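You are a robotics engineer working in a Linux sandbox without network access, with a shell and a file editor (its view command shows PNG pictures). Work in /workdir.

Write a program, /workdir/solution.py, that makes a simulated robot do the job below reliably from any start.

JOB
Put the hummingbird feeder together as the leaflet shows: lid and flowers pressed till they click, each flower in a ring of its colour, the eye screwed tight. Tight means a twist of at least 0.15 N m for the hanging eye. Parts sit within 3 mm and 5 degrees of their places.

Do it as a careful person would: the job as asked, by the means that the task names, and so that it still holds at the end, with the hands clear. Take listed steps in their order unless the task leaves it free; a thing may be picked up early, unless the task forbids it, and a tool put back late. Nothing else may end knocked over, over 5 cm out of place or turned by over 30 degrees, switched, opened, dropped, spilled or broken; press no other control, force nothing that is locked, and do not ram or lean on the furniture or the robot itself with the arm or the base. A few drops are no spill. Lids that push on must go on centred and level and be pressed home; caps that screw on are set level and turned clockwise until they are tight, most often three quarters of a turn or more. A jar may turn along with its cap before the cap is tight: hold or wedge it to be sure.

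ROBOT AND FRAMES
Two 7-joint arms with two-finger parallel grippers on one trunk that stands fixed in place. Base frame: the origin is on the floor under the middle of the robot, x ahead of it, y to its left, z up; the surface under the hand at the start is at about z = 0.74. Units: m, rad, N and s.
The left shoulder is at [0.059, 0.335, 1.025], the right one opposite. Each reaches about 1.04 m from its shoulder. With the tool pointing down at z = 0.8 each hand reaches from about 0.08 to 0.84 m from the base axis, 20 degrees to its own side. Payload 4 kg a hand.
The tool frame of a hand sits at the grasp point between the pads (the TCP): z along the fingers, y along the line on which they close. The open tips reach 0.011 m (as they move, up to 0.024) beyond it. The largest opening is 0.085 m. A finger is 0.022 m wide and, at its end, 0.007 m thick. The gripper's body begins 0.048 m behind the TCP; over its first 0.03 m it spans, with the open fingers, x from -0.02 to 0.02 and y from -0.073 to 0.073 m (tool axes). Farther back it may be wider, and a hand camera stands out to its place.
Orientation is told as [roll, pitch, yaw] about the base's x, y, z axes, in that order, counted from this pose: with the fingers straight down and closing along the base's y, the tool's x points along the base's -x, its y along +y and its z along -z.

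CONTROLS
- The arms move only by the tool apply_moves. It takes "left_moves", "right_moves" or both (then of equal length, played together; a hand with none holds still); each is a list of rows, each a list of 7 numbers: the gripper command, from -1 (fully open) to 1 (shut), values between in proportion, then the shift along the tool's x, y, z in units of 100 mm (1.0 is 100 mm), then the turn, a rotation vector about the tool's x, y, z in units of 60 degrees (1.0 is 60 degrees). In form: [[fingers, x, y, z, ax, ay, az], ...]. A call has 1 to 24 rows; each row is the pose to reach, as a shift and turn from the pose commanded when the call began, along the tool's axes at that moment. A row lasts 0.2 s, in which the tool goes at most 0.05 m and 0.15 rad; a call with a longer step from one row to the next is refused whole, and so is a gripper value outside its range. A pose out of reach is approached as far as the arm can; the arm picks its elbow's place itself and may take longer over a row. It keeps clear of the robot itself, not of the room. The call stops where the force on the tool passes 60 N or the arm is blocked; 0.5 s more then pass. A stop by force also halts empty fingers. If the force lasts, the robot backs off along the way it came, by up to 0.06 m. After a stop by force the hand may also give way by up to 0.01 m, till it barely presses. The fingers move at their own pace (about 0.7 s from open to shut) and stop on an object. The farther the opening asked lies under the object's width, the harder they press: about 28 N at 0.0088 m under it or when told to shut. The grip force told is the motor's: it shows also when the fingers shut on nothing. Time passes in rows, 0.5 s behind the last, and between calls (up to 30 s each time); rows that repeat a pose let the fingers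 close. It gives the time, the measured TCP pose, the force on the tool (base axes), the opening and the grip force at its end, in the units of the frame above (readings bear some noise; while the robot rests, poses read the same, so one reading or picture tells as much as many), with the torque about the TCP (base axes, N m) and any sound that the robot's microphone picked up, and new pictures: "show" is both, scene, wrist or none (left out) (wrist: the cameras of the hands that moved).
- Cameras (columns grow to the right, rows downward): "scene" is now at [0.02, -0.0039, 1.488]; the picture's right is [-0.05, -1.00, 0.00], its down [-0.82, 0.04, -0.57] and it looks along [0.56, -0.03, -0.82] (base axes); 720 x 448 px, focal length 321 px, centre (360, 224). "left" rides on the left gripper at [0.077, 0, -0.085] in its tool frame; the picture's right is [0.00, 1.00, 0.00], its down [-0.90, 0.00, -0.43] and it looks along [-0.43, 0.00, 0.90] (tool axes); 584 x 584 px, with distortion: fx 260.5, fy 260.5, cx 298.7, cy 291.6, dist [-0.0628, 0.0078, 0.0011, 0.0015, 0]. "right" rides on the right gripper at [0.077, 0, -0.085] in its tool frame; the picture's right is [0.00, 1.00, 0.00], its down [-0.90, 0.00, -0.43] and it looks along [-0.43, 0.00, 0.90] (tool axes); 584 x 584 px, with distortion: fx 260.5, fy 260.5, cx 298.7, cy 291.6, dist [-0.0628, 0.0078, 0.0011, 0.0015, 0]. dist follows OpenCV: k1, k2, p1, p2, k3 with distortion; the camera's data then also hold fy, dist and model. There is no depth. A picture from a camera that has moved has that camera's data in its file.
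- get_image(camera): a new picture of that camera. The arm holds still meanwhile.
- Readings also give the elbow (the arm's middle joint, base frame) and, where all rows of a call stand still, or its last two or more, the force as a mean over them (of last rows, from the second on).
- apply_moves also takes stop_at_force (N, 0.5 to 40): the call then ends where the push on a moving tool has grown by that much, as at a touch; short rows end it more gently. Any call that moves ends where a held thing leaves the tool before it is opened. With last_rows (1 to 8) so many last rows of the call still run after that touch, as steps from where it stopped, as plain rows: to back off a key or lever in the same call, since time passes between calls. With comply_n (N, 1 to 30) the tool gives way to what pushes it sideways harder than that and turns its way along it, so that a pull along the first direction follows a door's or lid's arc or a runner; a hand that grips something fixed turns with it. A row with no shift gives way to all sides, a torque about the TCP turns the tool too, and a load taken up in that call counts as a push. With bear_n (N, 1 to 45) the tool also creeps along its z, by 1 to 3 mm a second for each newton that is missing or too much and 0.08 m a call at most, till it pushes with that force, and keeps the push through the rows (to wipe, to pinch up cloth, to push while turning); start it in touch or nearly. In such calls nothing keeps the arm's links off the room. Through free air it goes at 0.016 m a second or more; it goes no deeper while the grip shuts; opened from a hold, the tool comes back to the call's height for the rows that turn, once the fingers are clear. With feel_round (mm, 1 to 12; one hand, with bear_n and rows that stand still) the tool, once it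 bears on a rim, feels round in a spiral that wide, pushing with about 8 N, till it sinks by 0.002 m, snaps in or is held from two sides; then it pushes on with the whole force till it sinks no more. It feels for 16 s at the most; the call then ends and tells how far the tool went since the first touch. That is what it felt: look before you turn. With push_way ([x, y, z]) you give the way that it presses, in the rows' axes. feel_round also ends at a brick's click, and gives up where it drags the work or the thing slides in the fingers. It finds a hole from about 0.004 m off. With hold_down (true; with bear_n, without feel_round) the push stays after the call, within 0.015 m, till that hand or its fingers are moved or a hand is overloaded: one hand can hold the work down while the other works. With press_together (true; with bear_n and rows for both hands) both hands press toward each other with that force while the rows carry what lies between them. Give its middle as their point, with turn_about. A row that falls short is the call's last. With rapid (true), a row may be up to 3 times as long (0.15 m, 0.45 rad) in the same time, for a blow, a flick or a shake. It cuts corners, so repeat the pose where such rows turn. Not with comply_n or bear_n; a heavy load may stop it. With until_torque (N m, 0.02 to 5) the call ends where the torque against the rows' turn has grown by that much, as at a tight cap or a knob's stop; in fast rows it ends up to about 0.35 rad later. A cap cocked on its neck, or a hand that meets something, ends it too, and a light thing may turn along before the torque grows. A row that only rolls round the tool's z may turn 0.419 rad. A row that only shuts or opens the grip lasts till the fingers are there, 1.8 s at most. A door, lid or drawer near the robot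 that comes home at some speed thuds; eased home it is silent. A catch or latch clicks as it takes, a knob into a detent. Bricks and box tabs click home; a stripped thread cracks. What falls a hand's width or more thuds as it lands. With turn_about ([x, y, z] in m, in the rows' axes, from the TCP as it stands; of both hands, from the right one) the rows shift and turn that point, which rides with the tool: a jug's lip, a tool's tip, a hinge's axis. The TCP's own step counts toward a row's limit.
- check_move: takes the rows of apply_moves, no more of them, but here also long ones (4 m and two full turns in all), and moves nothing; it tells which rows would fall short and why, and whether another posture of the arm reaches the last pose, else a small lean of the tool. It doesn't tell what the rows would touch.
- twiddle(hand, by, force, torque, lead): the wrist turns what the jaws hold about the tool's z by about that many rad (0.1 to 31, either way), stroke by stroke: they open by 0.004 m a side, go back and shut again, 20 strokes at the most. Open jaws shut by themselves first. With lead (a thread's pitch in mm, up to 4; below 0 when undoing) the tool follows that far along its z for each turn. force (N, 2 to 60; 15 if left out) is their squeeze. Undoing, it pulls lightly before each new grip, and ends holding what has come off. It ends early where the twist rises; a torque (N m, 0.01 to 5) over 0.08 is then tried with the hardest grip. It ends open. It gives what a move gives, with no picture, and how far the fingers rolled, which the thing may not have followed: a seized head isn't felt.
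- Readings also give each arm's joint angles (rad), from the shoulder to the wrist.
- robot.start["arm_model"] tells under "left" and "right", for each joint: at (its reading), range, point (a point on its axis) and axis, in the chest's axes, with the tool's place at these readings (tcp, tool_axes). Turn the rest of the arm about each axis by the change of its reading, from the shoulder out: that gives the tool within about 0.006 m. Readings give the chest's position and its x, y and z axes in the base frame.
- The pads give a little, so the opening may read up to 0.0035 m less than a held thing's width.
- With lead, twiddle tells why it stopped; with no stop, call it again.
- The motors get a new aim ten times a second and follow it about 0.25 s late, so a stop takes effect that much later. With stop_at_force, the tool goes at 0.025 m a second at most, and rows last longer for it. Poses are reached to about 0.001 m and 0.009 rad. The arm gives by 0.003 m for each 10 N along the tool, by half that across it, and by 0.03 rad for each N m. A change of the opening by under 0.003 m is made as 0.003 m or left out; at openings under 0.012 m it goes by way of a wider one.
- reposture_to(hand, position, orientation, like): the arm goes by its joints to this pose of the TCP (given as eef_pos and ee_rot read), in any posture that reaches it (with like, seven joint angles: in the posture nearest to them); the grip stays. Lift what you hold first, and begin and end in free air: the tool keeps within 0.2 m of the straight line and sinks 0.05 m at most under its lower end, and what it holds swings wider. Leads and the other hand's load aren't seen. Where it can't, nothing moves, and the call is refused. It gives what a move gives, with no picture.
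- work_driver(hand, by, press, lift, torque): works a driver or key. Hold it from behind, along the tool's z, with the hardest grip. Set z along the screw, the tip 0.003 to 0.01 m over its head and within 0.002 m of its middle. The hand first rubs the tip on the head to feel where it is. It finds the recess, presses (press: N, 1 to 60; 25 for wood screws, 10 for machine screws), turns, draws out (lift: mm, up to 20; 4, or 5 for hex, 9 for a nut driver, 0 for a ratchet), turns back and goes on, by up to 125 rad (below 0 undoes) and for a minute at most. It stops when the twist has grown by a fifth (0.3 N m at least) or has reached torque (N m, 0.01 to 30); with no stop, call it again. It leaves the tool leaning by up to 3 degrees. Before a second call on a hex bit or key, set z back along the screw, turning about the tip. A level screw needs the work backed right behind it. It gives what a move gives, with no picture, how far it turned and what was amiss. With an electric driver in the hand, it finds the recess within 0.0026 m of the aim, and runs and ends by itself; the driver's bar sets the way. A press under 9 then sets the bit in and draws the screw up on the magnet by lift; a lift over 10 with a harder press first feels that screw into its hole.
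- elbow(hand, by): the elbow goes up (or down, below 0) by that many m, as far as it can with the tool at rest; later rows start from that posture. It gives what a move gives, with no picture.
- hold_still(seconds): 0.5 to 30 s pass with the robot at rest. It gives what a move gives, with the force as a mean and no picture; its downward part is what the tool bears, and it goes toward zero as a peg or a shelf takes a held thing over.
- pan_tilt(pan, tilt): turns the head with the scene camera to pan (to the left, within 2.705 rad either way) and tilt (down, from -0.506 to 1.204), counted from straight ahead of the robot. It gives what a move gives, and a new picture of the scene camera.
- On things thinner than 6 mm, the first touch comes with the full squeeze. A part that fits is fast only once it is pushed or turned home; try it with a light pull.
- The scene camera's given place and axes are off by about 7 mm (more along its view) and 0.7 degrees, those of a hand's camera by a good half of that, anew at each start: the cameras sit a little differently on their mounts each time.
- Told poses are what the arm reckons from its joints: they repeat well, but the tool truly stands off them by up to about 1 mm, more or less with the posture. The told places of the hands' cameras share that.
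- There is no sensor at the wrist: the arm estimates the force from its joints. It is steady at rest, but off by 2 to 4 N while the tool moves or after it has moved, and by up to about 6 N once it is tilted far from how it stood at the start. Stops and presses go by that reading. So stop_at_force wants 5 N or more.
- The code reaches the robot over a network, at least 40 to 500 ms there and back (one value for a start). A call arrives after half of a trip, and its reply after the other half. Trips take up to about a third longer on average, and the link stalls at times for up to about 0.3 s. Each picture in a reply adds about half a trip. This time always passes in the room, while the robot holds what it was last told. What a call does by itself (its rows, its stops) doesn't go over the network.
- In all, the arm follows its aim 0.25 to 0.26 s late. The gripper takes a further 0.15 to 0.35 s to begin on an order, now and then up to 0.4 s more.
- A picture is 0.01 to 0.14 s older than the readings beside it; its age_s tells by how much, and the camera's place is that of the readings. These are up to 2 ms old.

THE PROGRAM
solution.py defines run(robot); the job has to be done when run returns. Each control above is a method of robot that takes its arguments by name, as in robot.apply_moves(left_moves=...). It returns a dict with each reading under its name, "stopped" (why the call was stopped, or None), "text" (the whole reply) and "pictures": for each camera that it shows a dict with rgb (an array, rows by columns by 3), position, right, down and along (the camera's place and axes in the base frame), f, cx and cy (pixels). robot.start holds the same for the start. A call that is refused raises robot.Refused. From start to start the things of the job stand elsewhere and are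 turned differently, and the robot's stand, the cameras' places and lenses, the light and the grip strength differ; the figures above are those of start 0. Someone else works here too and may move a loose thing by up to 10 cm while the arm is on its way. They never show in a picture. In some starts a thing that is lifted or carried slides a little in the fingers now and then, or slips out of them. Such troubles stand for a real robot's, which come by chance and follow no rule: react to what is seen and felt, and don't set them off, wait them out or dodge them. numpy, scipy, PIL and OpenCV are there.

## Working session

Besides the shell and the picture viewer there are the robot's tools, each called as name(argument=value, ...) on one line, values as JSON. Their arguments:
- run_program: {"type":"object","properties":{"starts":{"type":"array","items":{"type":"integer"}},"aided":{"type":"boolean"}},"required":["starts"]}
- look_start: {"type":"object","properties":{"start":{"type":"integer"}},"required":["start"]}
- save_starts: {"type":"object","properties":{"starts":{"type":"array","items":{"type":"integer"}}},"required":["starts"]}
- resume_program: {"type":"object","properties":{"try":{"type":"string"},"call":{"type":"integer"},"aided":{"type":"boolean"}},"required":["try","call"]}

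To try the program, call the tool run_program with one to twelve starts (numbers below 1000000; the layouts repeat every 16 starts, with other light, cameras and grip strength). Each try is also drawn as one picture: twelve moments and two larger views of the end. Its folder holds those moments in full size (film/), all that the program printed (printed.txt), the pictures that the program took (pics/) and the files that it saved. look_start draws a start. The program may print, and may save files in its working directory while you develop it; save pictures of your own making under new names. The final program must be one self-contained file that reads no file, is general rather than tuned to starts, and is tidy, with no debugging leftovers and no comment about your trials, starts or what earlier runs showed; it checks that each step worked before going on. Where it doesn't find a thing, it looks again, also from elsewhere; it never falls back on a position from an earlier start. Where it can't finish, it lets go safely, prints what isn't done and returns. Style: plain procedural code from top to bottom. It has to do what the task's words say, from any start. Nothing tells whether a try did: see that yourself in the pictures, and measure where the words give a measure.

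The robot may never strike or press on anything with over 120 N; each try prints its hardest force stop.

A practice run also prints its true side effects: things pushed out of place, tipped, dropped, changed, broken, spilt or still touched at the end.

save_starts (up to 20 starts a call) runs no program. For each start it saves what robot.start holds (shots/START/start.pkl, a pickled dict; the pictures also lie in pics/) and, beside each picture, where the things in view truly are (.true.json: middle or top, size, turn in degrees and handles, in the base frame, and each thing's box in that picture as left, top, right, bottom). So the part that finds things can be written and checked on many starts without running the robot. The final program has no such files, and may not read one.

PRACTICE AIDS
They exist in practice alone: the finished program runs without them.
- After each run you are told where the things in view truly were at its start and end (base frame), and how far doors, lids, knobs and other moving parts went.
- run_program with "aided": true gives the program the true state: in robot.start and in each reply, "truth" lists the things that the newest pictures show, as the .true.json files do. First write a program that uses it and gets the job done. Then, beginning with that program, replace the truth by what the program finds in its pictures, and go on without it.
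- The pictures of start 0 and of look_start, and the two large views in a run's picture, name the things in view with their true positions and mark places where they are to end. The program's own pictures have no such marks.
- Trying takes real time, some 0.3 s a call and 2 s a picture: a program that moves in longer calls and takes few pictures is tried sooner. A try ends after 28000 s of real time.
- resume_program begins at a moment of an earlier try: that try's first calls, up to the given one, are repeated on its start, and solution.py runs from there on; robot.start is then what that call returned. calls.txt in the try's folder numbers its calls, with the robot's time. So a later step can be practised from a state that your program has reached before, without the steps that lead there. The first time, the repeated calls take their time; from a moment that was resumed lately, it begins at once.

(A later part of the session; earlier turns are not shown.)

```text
truly, at the end (base frame, m): feeder dish middle [0.457, 0.043, 0.8], turned 108.0 degrees; perch ring middle [0.457, 0.043, 0.782], turned 174.0 degrees; ant moat middle [0.458, 0.044, 0.837], turned -1.0 degrees; red feeder lid middle [0.457, 0.043, 0.778], turned -66.0 degrees; yellow feeder flower middle [0.486, 0.084, 0.777], turned -42.0 degrees; white feeder flower middle [0.437, 0.089, 0.777], turned 180.0 degrees; yellow feeder flower middle [0.478, -0.002, 0.777], turned -176.0 degrees; white feeder flower middle [0.428, 0.003, 0.777], turned 116.0 degrees; yellow feeder flower middle [0.408, 0.048, 0.777], turned -96.0 degrees; white feeder flower middle [0.507, 0.038, 0.777], turned 171.0 degrees; hanging eye middle [0.457, 0.043, 0.872], turned 53.0 degrees; lamp crown middle [0.5, -0.425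, 0.776], turned -90.0 degrees; lamp tank middle [0.55, -0.62, 0.831], turned -90.0 degrees
   match moat 1.023 tilt 0 z 0.7412
  examine True moat at [ 0.774 -0.243  0.752] tilt 0 turn 0 | err [0.2 0.4 0. ] true tilt 0 yaw 5.0
  pick right b-15 l38
  again moat at [ 0.774 -0.243  0.752] tilt 0 turn 0 | err [-0.2  0.3  0. ] true tilt 0 yaw 5.0
  width 0.0557
  held moat at [0.355 0.084 0.903] tilt 0 turn -5 | err [ 0.2 -0.4 -0.3] true tilt 0 yaw 0.0 moved [-0.1  0.4  0. ]
  aim right b-19 l38 lid at [0.458 0.046 0.778] tilt 0 turn 55 | err [0.4 0.3 0. ] true tilt 0 yaw -65.0
    #558 1039.1 apply r p [0.451, 0.0485, 0.8788] F [2.6, 1.6, 0.6] w 0.0557 31.5 {'stop_at_force': 7} stopped in row 7 (right hand): FORCE 
    #559 1041.3 apply r p [0.4507, 0.0491, 0.8554] F [2.2, 1.6, 0.0] w 0.0557 31.9 {'stop_at_force': 7} stopped in row 8 (right hand): FORCE 
  lower above 0.2
  on feeder moat at [0.457 0.046 0.838] tilt 0 turn 0 | err [-0.8 -0.6  1.4] true tilt 0 yaw 0.0 111111
The moat is in place.
== #569 t=1064 eye
     match eye 0.901 tilt 108 z 0.7400
  examine True eye at [ 0.645 -0.021  0.75 ] tilt 108 turn 122 | err [-0.1 -0.4  1. ] true tilt 108 yaw 122.0
  pick left b-148 l0
  again eye at [ 0.643 -0.022  0.75 ] tilt 108 turn 122 | err [-1.5 -0.6  1. ] true tilt 108 yaw 122.0
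  width 0.0259
  held eye at [ 0.49  -0.023  0.895] tilt 0 turn 115 | err [-0.7  0.6 -1.5] true tilt 1 yaw 115.0 moved [-0. -0.  0.]
  aim right b115 l0 lid at [0.458 0.047 0.778] tilt 0 turn 55 | err [0.1 0.6 0. ] true tilt 0 yaw -65.0
    #622 1169.0 apply r p [0.458, 0.0466, 0.9036] F [0.6, 0.2, -0.1] w 0.0061 30.9 {'stop_at_force': 7} stopped in row 4 (right hand): FORCE 
  lower above -1.0
    #627 1180.2 apply l p [0.4635, 0.1002, 0.8115] F [0.3, 1.7, 2.4] w 0.0432 0.1 {'stop_at_force': 7} stopped in row 7 (left hand): FORCE 
    #701 1345.5 apply r p [0.4596, 0.0456, 0.896] F [2.6, -0.4, -0.5] w 0.0061 30.8 {'until_torque': 0.35} stopped in row 6 (right hand): the torque grew by the amount asked 
  strokes 13 |0.12 |0.14 |0.11 |0.12 |0.00 |-0.07 |0.05 |0.10 |0.12 |0.08 |-0.02 |0.25 STOP -0.05 0.30 0.56 0.56 0.61 0.65 w 0.0067
  on feeder eye at [0.457 0.044 0.874] tilt 0 turn 56 | err [-0.1  1.2  1.6] true tilt 0 yaw 53.0 111111
The eye is in place.
The feeder is complete.
FINAL [('dis', 0, 800, 0), ('per', 0, 782, 0, 0), ('spa', 1, 807, 0), ('moa', 1, 837, 0), ('lid', 0, 778, 0), ('yel', 50, 777, 0), ('yel', 50, 777, 0), ('yel', 49, 777, 0), ('whi', 50, 777, 0), ('whi', 49, 777, 0), ('whi', 50, 777, 0), ('eye', 0, 872, 0)]
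cpu 52.572883977 clock 1392.7 calls 725

start 214: the program ran to its end; ended at 1379 s after 700 calls; force stops 0; side effects: none; picture: runs/037_start214/film.png
truly, at the start (base frame, m): feeder dish middle [0.466, 0.143, 0.8], turned -137.0 degrees; perch ring middle [0.513, -0.079, 0.746], turned -92.0 degrees; spacer tube middle [0.732, 0.066, 0.757], turned 161.0 degrees; ant moat middle [0.751, -0.203, 0.752], turned -64.0 degrees; red feeder lid middle [0.509, 0.418, 0.752], turned -138.0 degrees; yellow feeder flower middle [0.604, 0.56, 0.752], turned -179.0 degrees; white feeder flower middle [0.685, 0.202, 0.752], turned 156.0 degrees; yellow feeder flower middle [0.772, 0.184, 0.752], turned -93.0 degrees; white feeder flower middle [0.787, 0.14, 0.752], turned -82.0 degrees; yellow feeder flower middle [0.757, 0.01, 0.752], turned 141.0 degrees; white feeder flower middle [0.724, 0.147, 0.752], turned -132.0 degrees; hanging eye middle [0.625, 0.131, 0.749], turned -45.0 degrees; lamp crown middle [0.5, -0.325, 0.776], turned -90.0 degrees; thumb nut middle [0.6, -0.3, 0.747], turned -90.0 degrees; thumb nut middle [0.6, -0.37, 0.747], turned -90.0 degrees; sooty cracked globe middle [0.71, -0.36, 0.795], turned -90.0 degrees
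truly, at the end (base frame, m): perch ring middle [0.471, 0.142, 0.782], turned -27.0 degrees; ant moat middle [0.471, 0.141, 0.837], turned -31.0 degrees; red feeder lid middle [0.471, 0.141, 0.778], turned -27.0 degrees; yellow feeder flower middle [0.515, 0.118, 0.777], turned 154.0 degrees; white feeder flower middle [0.473, 0.091, 0.777], turned -128.0 degrees; yellow feeder flower middle [0.469, 0.191, 0.777], turned -135.0 degrees; white feeder flower middle [0.426, 0.164, 0.777], turned -80.0 degrees; yellow feeder flower middle [0.429, 0.114, 0.777], turned -156.0 degrees; white feeder flower middle [0.513, 0.168, 0.777], turned 37.0 degrees; hanging eye middle [0.471, 0.141, 0.873], turned 100.0 degrees; lamp tank middle [0.55, -0.52, 0.831], turned -90.0 degrees; lamp crown middle [0.5, -0.325, 0.776], turned -90.0 degrees; clear globe middle [0.505, -0.69, 0.795], turned -90.0 degrees
.7411
  examine True moat at [ 0.751 -0.204  0.752] tilt 0 turn 0 | err [ 0.4 -0.8  0. ] true tilt 0 yaw -64.0
  pick right b-15 l38
  again moat at [ 0.751 -0.204  0.752] tilt 0 turn 0 | err [ 0.3 -0.7  0. ] true tilt 0 yaw -64.0
  width 0.0552
  held moat at [0.361 0.162 0.902] tilt 0 turn 33 | err [ 0.1 -0.5 -0.4] true tilt 0 yaw -30.0 moved [-0.1 -0.7  0. ]
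  aim right b18 l38 lid at [0.469 0.142 0.778] tilt 0 turn -26 | err [ 0.2 -1.1  0. ] true tilt 0 yaw -27.0
    #534 1039.1 apply r p [0.4621, 0.1407, 0.8556] F [0.7, 2.0, 2.1] w 0.0552 23.2 {'stop_at_force': 7} stopped in row 12 (right hand): FORCE 
  lower above 0.0
  on feeder moat at [0.469 0.145 0.839] tilt 0 turn 0 | err [0.1 1.6 2.1] true tilt 0 yaw -30.0 111111
The moat is in place.
== #544 t=1062 eye
     match eye 0.889 tilt 108 z 0.7400
  examine True eye at [0.625 0.133 0.75 ] tilt 108 turn -43 | err [0.3 2.2 1. ] true tilt 108 yaw -45.0
  pick left b47 l0
  again eye at [0.625 0.134 0.75 ] tilt 108 turn -43 | err [0.3 2.5 1. ] true tilt 108 yaw -45.0
  width 0.0259
     CARRY FAILED right False [ 0.5495 -0.0454  1.0178] [0.5375 0.1099 0.92  ] b0 l0 b153 l0 [-0.417, 0.803, -0.675, 1.649, -0.948, 0.963, 0.562]
  held eye at [0.538 0.11  0.895] tilt 0 turn 154 | err [ 0.6 -0.3 -3. ] true tilt 0 yaw 154.0 moved [-0.  0.  0.]
  aim right b153 l0 lid at [0.469 0.142 0.778] tilt 0 turn -26 | err [-0. -1.  0.] true tilt 0 yaw -26.0
    #588 1144.2 apply r p [0.47, 0.1418, 0.9025] F [0.4, 1.2, 2.7] w 0.006 23.2 {'stop_at_force': 7} stopped in row 5 (right hand): FORCE 
  lower above -2.1
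    #593 1156.3 apply l p [0.4927, 0.191, 0.8114] F [0.5, -1.2, 4.4] w 0.0432 0.6 {'stop_at_force': 7} stopped in row 7 (left hand): FORCE 
    #668 1324.3 apply r p [0.4701, 0.1415, 0.8961] F [2.3, 0.9, 0.5] w 0.006 23.2 {'until_torque': 0.35} stopped in row 3 (right hand): the torque grew by the amount asked 
  strokes 13 |-0.20 |0.10 |-0.04 |-0.05 |0.05 |0.00 |-0.12 |0.05 |0.10 |0.10 |-0.04 |0.03 STOP -0.10 0.15 0.01 0.22 0.31 0.33 0.34 0.30 0.33 0.30 0.33 0.51 w 0.0065
  on feeder eye at [0.471 0.142 0.872] tilt 0 turn 99 | err [-0.4  0.9 -0.9] true tilt 0 yaw 100.0 111111
The eye is in place.
The feeder is complete.
FINAL [('dis', 0, 800, 0), ('per', 1, 782, 0, 0), ('spa', 1, 807, 0), ('moa', 0, 837, 0), ('lid', 0, 778, 0), ('yel', 50, 777, 0), ('yel', 50, 777, 0), ('yel', 50, 777, 0), ('whi', 50, 777, 0), ('whi', 51, 777, 0), ('whi', 50, 777, 0), ('eye', 0, 873, 0)]
cpu 51.414789743 clock 1379.2 calls 698

start 215: the program ran to its end; ended at 1415 s after 645 calls; force stops 0; side effects: none; picture: runs/037_start215/film.png
truly, at the start (base frame, m): feeder dish middle [0.555, -0.04, 0.8], turned -90.0 degrees; perch ring middle [0.382, -0.26, 0.746], turned 113.0 degrees; spacer tube middle [0.755, -0.145, 0.757], turned 150.0 degrees; ant moat middle [0.695, 0.037, 0.752], turned -13.0 degrees; red feeder lid middle [0.376, 0.124, 0.752], turned 2.0 degrees; yellow feeder flower middle [0.781, 0.058, 0.752], turned -83.0 degrees; white feeder flower middle [0.677, -0.056, 0.752], turned 116.0 degrees; yellow feeder flower middle [0.52, 0.115, 0.752], turned -107.0 degrees; white feeder flower middle [0.593, 0.095, 0.752], turned 87.0 degrees; yellow feeder flower middle [0.696, 0.277, 0.752], turned 16.0 degrees; white feeder flower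 middle [0.704, -0.122, 0.752], turned -179.0 degrees; hanging eye middle [0.731, -0.251, 0.749], turned -167.0 degrees; flower rack middle [0.71, 0.17, 0.748], turned -90.0 degrees
truly, at the end (base frame, m): feeder dish middle [0.562, -0.039, 0.8], turned -91.0 degrees; perch ring middle [0.563, -0.04, 0.782], turned 150.0 degrees; ant moat middle [0.563, -0.039, 0.837], turned -29.0 degrees; red feeder lid middle [0.562, -0.039, 0.778], turned 150.0 degrees; yellow feeder flower middle [0.562, -0.089, 0.777], turned -9.0 degrees; white feeder flower middle [0.519, -0.064, 0.777], turned 130.0 degrees; yellow feeder flower middle [0.519, -0.014, 0.777], turned -120.0 degrees; white feeder flower middle [0.563, 0.011, 0.777], turned -48.0 degrees; yellow feeder flower middle [0.606, -0.014, 0.777], turned -134.0 degrees; white feeder flower middle [0.605, -0.064, 0.777], turned -89.0 degrees; hanging eye middle [0.562, -0.039, 0.873], turned 150.0 degrees; lamp crown middle [0.5, -0.525, 0.776], turned -90.0 degrees
w -27.0 moved [-0.2  0.6 -0. ]
  aim left b0 l38 lid at [ 0.56  -0.042  0.778] tilt 0 turn 30 | err [1.1 0.1 0. ] true tilt 0 yaw 150.0
    #489 1041.2 apply l p [0.5524, -0.0425, 0.8796] F [1.0, -3.4, 1.5] w 0.0548 38.3 {'stop_at_force': 7} stopped in row 6 (left hand): FORCE 
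    #490 1043.6 apply l p [0.5523, -0.0426, 0.8561] F [2.5, -3.2, 1.0] w 0.0548 38.5 {'stop_at_force': 7} stopped in row 8 (left hand): FORCE 
  lower above 1.0
  on feeder moat at [ 0.56  -0.043  0.837] tilt 0 turn 0 | err [ 0.9 -0.5 -0.3] true tilt 0 yaw -28.0 111111
The moat is in place.
== #500 t=1068 eye
     match eye 0.875 tilt 108 z 0.7400
  examine True eye at [ 0.731 -0.252  0.75 ] tilt 108 turn -168 | err [ 0.  -1.4  1. ] true tilt 108 yaw -167.0
  pick right b-78 l0
  again eye at [ 0.731 -0.254  0.75 ] tilt 108 turn -168 | err [ 0.3 -2.6  1. ] true tilt 108 yaw -167.0
  width 0.026
  held eye at [ 0.485 -0.063  0.895] tilt 0 turn -165 | err [-0.  -0.1 -1.9] true tilt 1 yaw -165.0 moved [ 0.  0. -0.]
  aim left b14 l0 lid at [ 0.56  -0.042  0.778] tilt 0 turn 30 | err [1.  0.2 0. ] true tilt 0 yaw 150.0
    #541 1149.8 apply l p [0.5599, -0.0424, 0.9059] F [0.5, -0.3, 1.4] w 0.006 38.3 {'stop_at_force': 7} stopped in row 5 (left hand): FORCE 
  lower above 1.3
    #546 1163.5 apply r p [0.5868, -0.0888, 0.811] F [2.4, -1.5, -1.4] w 0.0432 0.0 {'stop_at_force': 7} stopped in row 7 (right hand): FORCE 
    #548 1183.6 apply l p [0.5613, -0.0397, 0.9028] F [-4.1, 1.7, 11.0] w 0.006 37.6 {'bear_n': 8, 'feel_round': 4}  {'the left tool went since the first touch': [0.0014, 0.0023, -0.0001]}
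    #549 1185.0 apply l p [0.5615, -0.0397, 0.9028] F [-1.5, -0.1, 3.5] w 0.006 37.8 {'stop_at_force': 7} stopped in row 3 (left hand): FORCE 
    #618 1357.3 apply l p [0.5617, -0.0393, 0.8954] F [0.1, 1.1, 0.9] w 0.006 37.4 {'until_torque': 0.35} stopped in row 5 (left hand): the torque grew by the amount asked 
  strokes 13 |-0.04 |-0.11 |-0.03 |0.04 |-0.05 |-0.02 |0.08 |0.07 |0.05 |-0.09 |0.13 |0.01 STOP -0.10 0.31 0.28 0.40 0.39 0.46 w 0.006
  on feeder eye at [ 0.563 -0.039  0.871] tilt 0 turn 148 | err [ 0.8 -0.4 -2. ] true tilt 0 yaw 150.0 111111
The eye is in place.
The feeder is complete.
FINAL [('dis', 0, 800, 0), ('per', 1, 782, 0, 0), ('spa', 1, 807, 0), ('moa', 1, 837, 0), ('lid', 0, 778, 0), ('yel', 50, 777, 0), ('yel', 50, 777, 0), ('yel', 51, 777, 0), ('whi', 50, 777, 0), ('whi', 50, 777, 0), ('whi', 50, 777, 0), ('eye', 0, 873, 0)]
cpu 46.484993188 clock 1414.4 calls 643

start 216: the program ran to its end; ended at 1233 s after 649 calls; force stops 0; side effects: none; picture: runs/037_start216/film.png
truly, at the start (base frame, m): feeder dish middle [0.529, -0.051, 0.8], turned -92.0 degrees; perch ring middle [0.525, -0.3, 0.746], turned -97.0 degrees; spacer tube middle [0.721, -0.264, 0.757], turned 94.0 degrees; ant moat middle [0.704, -0.375, 0.752], turned 118.0 degrees; red feeder lid middle [0.434, 0.133, 0.752], turned 167.0 degrees; yellow feeder flower middle [0.731, 0.312, 0.752], turned -4.0 degrees; white feeder flower middle [0.688, -0.038, 0.752], turned -165.0 degrees; yellow feeder flower middle [0.815, 0.213, 0.752], turned 110.0 degrees; white feeder flower middle [0.767, -0.136, 0.752], turned 163.0 degrees; yellow feeder flower middle [0.686, 0.051, 0.752], turned 60.0 degrees; white feeder flower middle [0.61, 0.224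, 0.752], turned -26.0 degrees; hanging eye middle [0.699, -0.16, 0.749], turned -105.0 degrees; flower rack middle [0.71, 0.17, 0.748], turned -90.0 degrees; lamp crown middle [0.5, -0.525, 0.776], turned -90.0 degrees; thumb nut middle [0.6, -0.5, 0.747], turned -90.0 degrees; thumb nut middle [0.6, -0.57, 0.747], turned -90.0 degrees
truly, at the end (base frame, m): feeder dish middle [0.544, -0.053, 0.8], turned -95.0 degrees; perch ring middle [0.545, -0.053, 0.782], turned 161.0 degrees; ant moat middle [0.543, -0.053, 0.837], turned 129.0 degrees; red feeder lid middle [0.544, -0.053, 0.778], turned -79.0 degrees; yellow feeder flower middle [0.554, -0.102, 0.777], turned -83.0 degrees; white feeder flower middle [0.534, -0.004, 0.777], turned 100.0 degrees; yellow feeder flower middle [0.581, -0.02, 0.777], turned -28.0 degrees; white feeder flower middle [0.506, -0.086, 0.777], turned -170.0 degrees; yellow feeder flower middle [0.496, -0.037, 0.777], turned 42.0 degrees; white feeder flower middle [0.591, -0.069, 0.777], turned -45.0 degrees; hanging eye middle [0.544, -0.053, 0.872], turned 135.0 degrees; lamp crown middle [0.5, -0.525, 0.776], turned -90.0 degrees
4 -0.375  0.752] tilt 0 turn 0 | err [-0.2  0.3  0. ] true tilt 0 yaw 118.0
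  pick right b-30 l38
  again moat at [ 0.704 -0.375  0.752] tilt 0 turn 0 | err [-0.3  0.3  0. ] true tilt 0 yaw 118.0
  width 0.0556
  held moat at [0.431 0.06  0.901] tilt 0 turn 14 | err [-0.1  0.   0.2] true tilt 0 yaw 132.0 moved [0.5 0.3 0. ]
  aim right b-16 l38 lid at [ 0.541 -0.053  0.778] tilt 0 turn 44 | err [-0.2 -0.4  0. ] true tilt 0 yaw -76.0
    #491 916.3 apply r p [0.533, -0.0519, 0.8791] F [-2.0, -0.8, -1.1] w 0.0556 30.1 {'stop_at_force': 7} stopped in row 6 (right hand): FORCE 
    #492 918.5 apply r p [0.5325, -0.0515, 0.8559] F [-1.2, -1.2, -0.2] w 0.0556 29.5 {'stop_at_force': 7} stopped in row 8 (right hand): FORCE 
  lower above 0.1
  on feeder moat at [ 0.541 -0.053  0.838] tilt 0 turn 0 | err [-0.3 -0.1  0.9] true tilt 0 yaw 131.0 111111
The moat is in place.
== #501 t=937 eye
     match eye 0.892 tilt 108 z 0.7400
  examine True eye at [ 0.7   -0.161  0.75 ] tilt 108 turn -103 | err [ 0.7 -0.6  1. ] true tilt 108 yaw -105.0
  pick right b-13 l17
  again eye at [ 0.7   -0.161  0.75 ] tilt 108 turn -103 | err [ 1.3 -0.9  1. ] true tilt 108 yaw -105.0
  width 0.026
  held eye at [ 0.467 -0.071  0.894] tilt 0 turn -167 | err [-0.3  0.3 -1.8] true tilt 0 yaw -167.0 moved [0. 0. 0.]
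  aim left b13 l0 lid at [ 0.54  -0.054  0.778] tilt 0 turn 44 | err [-1.3  0.5  0. ] true tilt 0 yaw -76.0
    #543 1006.2 apply l p [0.5403, -0.0534, 0.9031] F [-0.7, 0.1, 1.3] w 0.0056 29.0 {'stop_at_force': 7} stopped in row 5 (left hand): FORCE 
  lower above -1.5
    #548 1017.5 apply r p [0.5244, -0.1045, 0.8113] F [0.0, -1.2, 2.2] w 0.0432 0.2 {'stop_at_force': 7} stopped in row 7 (right hand): FORCE 
    #620 1179.2 apply l p [0.5402, -0.05, 0.8967] F [-1.4, 2.4, 0.8] w 0.006 29.2 {'until_torque': 0.35} stopped in row 4 (left hand): the torque grew by the amount asked 
  strokes 13 |-0.12 |-0.06 |-0.04 |-0.05 |-0.08 |-0.12 |-0.05 |-0.10 |-0.08 |-0.02 |-0.04 |-0.13 STOP -0.18 0.19 0.31 0.26 0.24 0.23 0.32 0.45 0.43 0.40 w 0.0064
  on feeder eye at [ 0.544 -0.053  0.871] tilt 0 turn 135 | err [ 0.1  0.4 -0.7] true tilt 0 yaw 135.0 111111
The eye is in place.
The feeder is complete.
FINAL [('dis', 0, 800, 0), ('per', 1, 782, 0, 0), ('spa', 1, 807, 0), ('moa', 1, 837, 0), ('lid', 0, 778, 0), ('yel', 50, 777, 0), ('yel', 50, 777, 0), ('yel', 51, 777, 0), ('whi', 50, 777, 0), ('whi', 50, 777, 0), ('whi', 50, 777, 0), ('eye', 0, 872, 0)]
cpu 46.410371662 clock 1233.0 calls 648

start 217: the program ran to its end; ended at 1497 s after 764 calls; force stops 0; side effects: none; picture: runs/037_start217/film.png
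truly, at the start (base frame, m): feeder dish middle [0.591, -0.061, 0.8], turned 12.0 degrees; perch ring middle [0.505, -0.298, 0.746], turned -61.0 degrees; spacer tube middle [0.671, -0.202, 0.757], turned -151.0 degrees; ant moat middle [0.766, -0.002, 0.752], turned 168.0 degrees; red feeder lid middle [0.417, 0.259, 0.752], turned -92.0 degrees; yellow feeder flower middle [0.465, -0.063, 0.752], turned -86.0 degrees; white feeder flower middle [0.591, 0.147, 0.752], turned 13.0 degrees; yellow feeder flower middle [0.782, -0.156, 0.752], turned 6.0 degrees; white feeder flower middle [0.631, 0.327, 0.752], turned 46.0 degrees; yellow feeder flower middle [0.526, 0.118, 0.752], turned -162.0 degrees; white feeder flower middle [0.759, 0.302, 0.752], turned -84.0 degrees; hanging eye middle [0.762, -0.322, 0.749], turned 106.0 degrees; flower rack middle [0.71, 0.17, 0.748], turned -90.0 degrees
truly, at the end (base frame, m): feeder dish middle [0.6, -0.065, 0.8], turned 13.0 degrees; perch ring middle [0.6, -0.066, 0.782], turned 78.0 degrees; ant moat middle [0.6, -0.065, 0.837], turned 150.0 degrees; red feeder lid middle [0.6, -0.065, 0.778], turned -165.0 degrees; yellow feeder flower middle [0.552, -0.078, 0.777], turned -56.0 degrees; white feeder flower middle [0.565, -0.03, 0.777], turned -32.0 degrees; yellow feeder flower middle [0.636, -0.1, 0.777], turned 174.0 degrees; white feeder flower middle [0.648, -0.052, 0.777], turned 64.0 degrees; yellow feeder flower middle [0.613, -0.017, 0.777], turned -161.0 degrees; white feeder flower middle [0.587, -0.114, 0.777], turned -79.0 degrees; hanging eye middle [0.6, -0.065, 0.872], turned 125.0 degrees; lamp crown middle [0.5, -0.525, 0.776], turned -90.0 degrees
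ply r p [0.5903, -0.059, 0.8575] F [-1.0, 2.8, 1.4] w 0.056 27.0 {'stop_at_force': 7} stopped in row 3 (right hand): FORCE 
  on feeder moat at [ 0.597 -0.062  0.836] tilt 0 turn 0 | err [ 1.3  0.3 -0.9] true tilt 0 yaw 152.0 111111
    #619 1187.7 apply r p [0.6011, -0.0605, 0.8721] F [0.6, 2.0, 0.3] w 0.0435 0.4 {'stop_at_force': 7} stopped in row 7 (right hand): FORCE 
  press True
The moat is in place.
== #620 t=1189 eye
     match eye 0.889 tilt 108 z 0.7400
  examine True eye at [ 0.761 -0.322  0.75 ] tilt 108 turn 106 | err [-0.8  0.3  1. ] true tilt 108 yaw 106.0
  pick right b-163 l-17
  again eye at [ 0.76  -0.321  0.75 ] tilt 108 turn 106 | err [-2.2  0.6  1. ] true tilt 108 yaw 106.0
  width 0.0259
  held eye at [ 0.52  -0.064  0.895] tilt 0 turn -178 | err [-0.2  0.4 -2.5] true tilt 1 yaw -178.0 moved [0. 0. 0.]
  aim left b2 l0 lid at [ 0.595 -0.067  0.778] tilt 0 turn -43 | err [-1.2 -1.1  0. ] true tilt 0 yaw -163.0
    #661 1258.2 apply l p [0.5948, -0.0673, 0.9069] F [-0.3, 1.0, 2.4] w 0.0061 26.1 {'stop_at_force': 7} stopped in row 5 (left hand): FORCE 
    #662 1259.4 apply l p [0.5948, -0.0674, 0.9069] F [0.0, 0.4, 2.5] w 0.0061 25.9 {'stop_at_force': 7} stopped in row 3 (left hand): FORCE 
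  lower above 2.3
    #667 1271.2 apply r p [0.6107, -0.119, 0.8107] F [1.3, 0.7, 3.8] w 0.0432 0.1 {'stop_at_force': 7} stopped in row 7 (right hand): FORCE 
    #669 1290.5 apply l p [0.6012, -0.0677, 0.904] F [-10.5, 4.0, 9.6] w 0.0061 26.3 {'bear_n': 8, 'feel_round': 4}  {'the left tool went since the first touch': [0.0065, 0.0, -0.0027]}
    #670 1291.7 apply l p [0.6009, -0.0662, 0.9031] F [-4.7, 2.1, 1.5] w 0.0061 26.3 {'stop_at_force': 7} stopped in row 3 (left hand): FORCE 
    #736 1442.9 apply l p [0.6008, -0.0647, 0.8962] F [1.6, 1.5, 1.5] w 0.0061 25.8 {'until_torque': 0.35} stopped in row 4 (left hand): the torque grew by the amount asked 
  strokes 13 |-0.10 |-0.10 |-0.10 |-0.06 |-0.11 |-0.04 |-0.13 |-0.07 |-0.05 |0.01 |-0.04 |-0.02 STOP -0.18 0.26 0.37 0.23 0.25 0.29 0.50 0.48 0.57 w 0.0064
  on feeder eye at [ 0.601 -0.064  0.869] tilt 0 turn 126 | err [ 1.4  0.5 -2.8] true tilt 0 yaw 125.0 111111
The eye is in place.
The feeder is complete.
FINAL [('dis', 0, 800, 0), ('per', 1, 782, 0, 3), ('spa', 1, 807, 0), ('moa', 0, 837, 0), ('lid', 0, 778, 0), ('yel', 50, 777, 0), ('yel', 50, 777, 0), ('yel', 50, 777, 0), ('whi', 49, 777, 0), ('whi', 50, 777, 0), ('whi', 51, 777, 0), ('eye', 0, 872, 0)]
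cpu 55.295579991 clock 1496.8 calls 764

start 218: the program ran to its end; ended at 1371 s after 676 calls; force stops 0; side effects: none; picture: runs/037_start218/film.png
truly, at the start (base frame, m): feeder dish middle [0.488, -0.07, 0.8], turned 111.0 degrees; perch ring middle [0.558, -0.321, 0.746], turned -93.0 degrees; spacer tube middle [0.724, -0.014, 0.757], turned 152.0 degrees; ant moat middle [0.752, -0.22, 0.752], turned 50.0 degrees; red feeder lid middle [0.495, 0.254, 0.752], turned -42.0 degrees; yellow feeder flower middle [0.599, 0.074, 0.752], turned -148.0 degrees; white feeder flower middle [0.7, 0.334, 0.752], turned -91.0 degrees; yellow feeder flower middle [0.7, -0.078, 0.752], turned 164.0 degrees; white feeder flower middle [0.676, 0.0, 0.752], turned -2.0 degrees; yellow feeder flower middle [0.71, 0.063, 0.752], turned 104.0 degrees; white feeder flower middle [0.723, -0.145, 0.752], turned -108.0 degrees; hanging eye middle [0.726, -0.32, 0.749], turned 139.0 degrees; flower rack middle [0.71, 0.17, 0.748], turned -90.0 degrees; lamp crown middle [0.5, -0.525, 0.776], turned -90.0 degrees; thumb nut middle [0.6, -0.5, 0.747], turned -90.0 degrees; thumb nut middle [0.6, -0.57, 0.747], turned -90.0 degrees
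truly, at the end (base frame, m): feeder dish middle [0.493, -0.071, 0.8], turned 112.0 degrees; perch ring middle [0.493, -0.071, 0.782], turned -105.0 degrees; ant moat middle [0.494, -0.071, 0.837], turned 35.0 degrees; red feeder lid middle [0.493, -0.071, 0.778], turned -105.0 degrees; yellow feeder flower middle [0.457, -0.036, 0.777], turned -178.0 degrees; white feeder flower middle [0.445, -0.084, 0.777], turned -106.0 degrees; yellow feeder flower middle [0.48, -0.119, 0.777], turned -168.0 degrees; white feeder flower middle [0.506, -0.022, 0.777], turned -121.0 degrees; yellow feeder flower middle [0.541, -0.057, 0.777], turned -46.0 degrees; white feeder flower middle [0.529, -0.106, 0.777], turned 179.0 degrees; hanging eye middle [0.493, -0.071, 0.873], turned 127.0 degrees; lamp crown middle [0.5, -0.525, 0.776], turned -90.0 degrees
 0 turn 0 | err [-0.4 -0.3 -0.5] true tilt 0 yaw 137.0 111111
The spacer is in place.
== #500 t=999 moat
     match moat 1.032 tilt 0 z 0.7413
  examine True moat at [ 0.752 -0.221  0.752] tilt 0 turn 0 | err [-0.4 -0.7  0. ] true tilt 0 yaw 50.0
  pick right b-15 l38
  again moat at [ 0.752 -0.221  0.752] tilt 0 turn 0 | err [-0.2 -0.8  0. ] true tilt 0 yaw 50.0
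  width 0.0559
  held moat at [0.354 0.004 0.901] tilt 0 turn -14 | err [-0.3 -0.5  0.1] true tilt 0 yaw 36.0 moved [-0.5  0.2  0. ]
  aim right b-29 l38 lid at [ 0.492 -0.074  0.778] tilt 0 turn 16 | err [-0.4 -0.6  0. ] true tilt 0 yaw -104.0
    #525 1042.3 apply r p [0.4855, -0.0696, 0.8555] F [4.5, 0.6, 2.7] w 0.0559 39.7 {'stop_at_force': 7} stopped in row 12 (right hand): FORCE 
  lower above -0.0
  on feeder moat at [ 0.492 -0.074  0.838] tilt 0 turn 0 | err [ 0.4 -0.8  1. ] true tilt 0 yaw 36.0 111111
The moat is in place.
== #534 t=1062 eye
     match eye 0.895 tilt 108 z 0.7400
  examine True eye at [ 0.725 -0.321  0.75 ] tilt 108 turn 137 | err [-1.  -0.6  1. ] true tilt 108 yaw 139.0
  pick right b-132 l0
  again eye at [ 0.725 -0.321  0.75 ] tilt 108 turn 137 | err [-1.2 -1.4  1. ] true tilt 108 yaw 139.0
  width 0.0259
  held eye at [ 0.415 -0.075  0.895] tilt 0 turn -179 | err [ 0.8  0.2 -2.3] true tilt 0 yaw -179.0 moved [ 0. -0.  0.]
  aim left b0 l0 lid at [ 0.492 -0.073  0.778] tilt 0 turn 16 | err [0.1 0.2 0. ] true tilt 0 yaw -104.0
    #576 1139.1 apply l p [0.4919, -0.0732, 0.9031] F [1.0, -1.0, 1.1] w 0.0059 40.5 {'stop_at_force': 7} stopped in row 5 (left hand): FORCE 
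  lower above -1.5
    #581 1151.1 apply r p [0.5062, -0.1249, 0.8114] F [-2.5, -1.3, -1.0] w 0.0429 0.3 {'stop_at_force': 7} stopped in row 7 (right hand): FORCE 
    #652 1318.9 apply l p [0.4924, -0.0714, 0.8962] F [4.0, 2.0, -2.3] w 0.0059 39.5 {'until_torque': 0.35} stopped in row 5 (left hand): the torque grew by the amount asked 
  strokes 13 |0.07 |-0.03 |0.21 |0.25 |0.17 |0.25 |0.07 |0.10 |0.06 |0.09 |0.14 |0.29 STOP -0.11 0.47 0.56 0.41 0.44 0.50 w 0.0059
  on feeder eye at [ 0.493 -0.071  0.872] tilt 0 turn 128 | err [ 0.1  0.1 -1.3] true tilt 0 yaw 127.0 111111
The eye is in place.
The feeder is complete.
FINAL [('dis', 0, 800, 0), ('per', 0, 782, 0, 0), ('spa', 1, 807, 0), ('moa', 1, 837, 0), ('lid', 0, 778, 0), ('yel', 50, 777, 0), ('yel', 50, 777, 0), ('yel', 50, 777, 0), ('whi', 50, 777, 0), ('whi', 51, 777, 0), ('whi', 50, 777, 0), ('eye', 0, 873, 0)]
cpu 52.87275784 clock 1371.3 calls 676

start 219: the program ran to its end; ended at 1222 s after 655 calls; force stops 0; side effects: none; picture: runs/037_start219/film.png
truly, at the start (base frame, m): feeder dish middle [0.438, -0.022, 0.8], turned -72.0 degrees; perch ring middle [0.489, -0.25, 0.746], turned 99.0 degrees; spacer tube middle [0.613, -0.049, 0.757], turned 5.0 degrees; ant moat middle [0.747, -0.043, 0.752], turned 101.0 degrees; red feeder lid middle [0.506, 0.19, 0.752], turned 179.0 degrees; yellow feeder flower middle [0.678, 0.372, 0.752], turned 70.0 degrees; white feeder flower middle [0.575, 0.346, 0.752], turned -176.0 degrees; yellow feeder flower middle [0.617, 0.0, 0.752], turned -55.0 degrees; white feeder flower middle [0.802, 0.231, 0.752], turned -22.0 degrees; yellow feeder flower middle [0.688, 0.058, 0.752], turned 65.0 degrees; white feeder flower middle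 [0.677, -0.001, 0.752], turned 152.0 degrees; hanging eye middle [0.763, -0.218, 0.749], turned 105.0 degrees; flower rack middle [0.71, 0.17, 0.748], turned -90.0 degrees
truly, at the end (base frame, m): feeder dish middle [0.443, -0.02, 0.8], turned -69.0 degrees; perch ring middle [0.443, -0.019, 0.782], turned -73.0 degrees; ant moat middle [0.443, -0.019, 0.837], turned -135.0 degrees; red feeder lid middle [0.443, -0.02, 0.778], turned 168.0 degrees; yellow feeder flower middle [0.394, -0.009, 0.777], turned 58.0 degrees; white feeder flower middle [0.428, 0.028, 0.777], turned 36.0 degrees; yellow feeder flower middle [0.459, -0.067, 0.777], turned 68.0 degrees; white feeder flower middle [0.492, -0.03, 0.777], turned 161.0 degrees; yellow feeder flower middle [0.477, 0.017, 0.777], turned -66.0 degrees; white feeder flower middle [0.41, -0.057, 0.777], turned -160.0 degrees; hanging eye middle [0.443, -0.02, 0.873], turned 118.0 degrees; lamp crown middle [0.5, -0.525, 0.776], turned -90.0 degrees
r [0.4 0.7 0. ] true tilt 0 yaw 101.0
  pick right b-15 l38
  again moat at [ 0.747 -0.042  0.752] tilt 0 turn 0 | err [0.2 0.6 0. ] true tilt 0 yaw 101.0
  width 0.056
  held moat at [ 0.49  -0.172  0.902] tilt 0 turn 122 | err [ 0.4 -0.   0.9] true tilt 0 yaw -136.0 moved [0.4 0.6 0. ]
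  aim right b107 l38 lid at [ 0.442 -0.022  0.778] tilt 0 turn 48 | err [0.2 0.7 0. ] true tilt 0 yaw 167.0
    #494 903.1 apply r p [0.4446, -0.0301, 0.8555] F [-0.4, -3.8, -2.4] w 0.056 38.2 {'stop_at_force': 7} stopped in row 11 (right hand): FORCE 
  lower above 0.2
  on feeder moat at [ 0.442 -0.022  0.838] tilt 0 turn 0 | err [0.2 0.3 0.6] true tilt 0 yaw -136.0 111111
The moat is in place.
== #503 t=915 eye
     match eye 0.898 tilt 108 z 0.7400
  examine True eye at [ 0.763 -0.218  0.75 ] tilt 108 turn 104 | err [ 0.1 -0.1  1. ] true tilt 108 yaw 105.0
  pick right b-165 l-17
  again eye at [ 0.763 -0.218  0.75 ] tilt 108 turn 104 | err [0.4 0.4 1. ] true tilt 108 yaw 105.0
  width 0.0259
  held eye at [ 0.367 -0.006  0.895] tilt 0 turn 167 | err [1.1 0.1 0. ] true tilt 0 yaw 167.0 moved [ 0. -0.  0.]
  aim left b-12 l0 lid at [ 0.441 -0.022  0.778] tilt 0 turn 48 | err [-0.8  0.9  0. ] true tilt 0 yaw 167.0
    #541 992.0 apply l p [0.4422, -0.0227, 0.9051] F [-0.7, 0.0, 0.9] w 0.0058 36.5 {'stop_at_force': 7} stopped in row 5 (left hand): FORCE 
  lower above 0.5
    #546 1004.5 apply r p [0.4814, -0.0576, 0.8113] F [1.1, -1.4, -2.2] w 0.0432 0.6 {'stop_at_force': 7} stopped in row 7 (right hand): FORCE 
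    #555 1026.9 apply l p [0.4427, -0.0221, 0.9035] F [2.0, 2.2, -1.4] w 0.0058 36.7 {'until_torque': 0.35} stopped in row 12 (left hand): the torque grew by the amount asked 
    #630 1171.4 apply l p [0.4434, -0.0205, 0.8987] F [-1.2, -0.4, -0.9] w 0.0061 36.9 {'until_torque': 0.35} stopped in row 5 (left hand): the torque grew by the amount asked 
  strokes 13 |0.13 STOP 0.00 0.20 0.11 0.10 0.05 0.00 0.11 |0.06 |-0.12 |-0.01 |0.40 |0.11 |0.25 |0.10 |0.07 |0.13 |0.14 |0.20 STOP -0.27 0.49 0.34 0.30 0.56 0.39 w 0.0061
  on feeder eye at [ 0.444 -0.019  0.871] tilt 0 turn 116 | err [ 0.9  0.9 -2.3] true tilt 0 yaw 118.0 111111
The eye is in place.
The feeder is complete.
FINAL [('dis', 0, 800, 0), ('per', 1, 782, 0, -1), ('spa', 1, 807, 0), ('moa', 1, 837, 0), ('lid', 0, 778, 0), ('yel', 50, 777, 0), ('yel', 50, 777, 0), ('yel', 50, 777, 0), ('whi', 50, 777, 0), ('whi', 50, 777, 0), ('whi', 50, 777, 0), ('eye', 0, 873, 0)]
cpu 47.052962177 clock 1222.3 calls 655
```

```bash
cd /workdir && ls && wc -l src/*.py && ls runs | tail -30
```

```text
cam.py
dev.py
driver.py
ed.py
h_strip.py
lib.py
pic.py
pics
res.sh
runs
sheet.py
shots
sol_034.py
solution.py
src
src_031
src_033
start0
summ.sh
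t_aim.py
t_aim2.py
t_col.py
t_col2.py
t_crop.py
t_crop2.py
t_eye.py
t_false.py
t_false2.py
t_false3.py
t_gaps.py
t_heldperch.py
t_hold.py
t_hue.py
t_hue2.py
t_hue3.py
t_list.py
t_maps.py
t_marks.py
t_match.py
t_nut.py
t_onfeeder.py
t_perchz.py
t_plan.py
t_ports.py
t_ref.py
t_shape.py
t_sp.py
t_sp2.py
t_sp3.py
t_spacer2.py
t_spacer_data.py
t_spokes.py
t_spokes2.py
t_spokes_data.py
t_spot.py
t_table.py
   93 src/10_head.py
   60 src/20_geometry.py
   99 src/25_shapes.py
  221 src/30_arms.py
  187 src/40_pictures.py
  220 src/45_measuring.py
  236 src/50_finding.py
  153 src/60_planning.py
  224 src/70_handling.py
  189 src/80_steps.py
 1682 total
033_start4
033_start7
033_start8
033_start9
034_start200
034_start201
034_start202
034_start203
034_start204
034_start205
034_start206
034_start207
034_start208
034_start209
034_start210
034_start211
035_start12
036_start12
037_start200
037_start205
037_start206
037_start211
037_start212
037_start213
037_start214
037_start215
037_start216
037_start217
037_start218
037_start219
```

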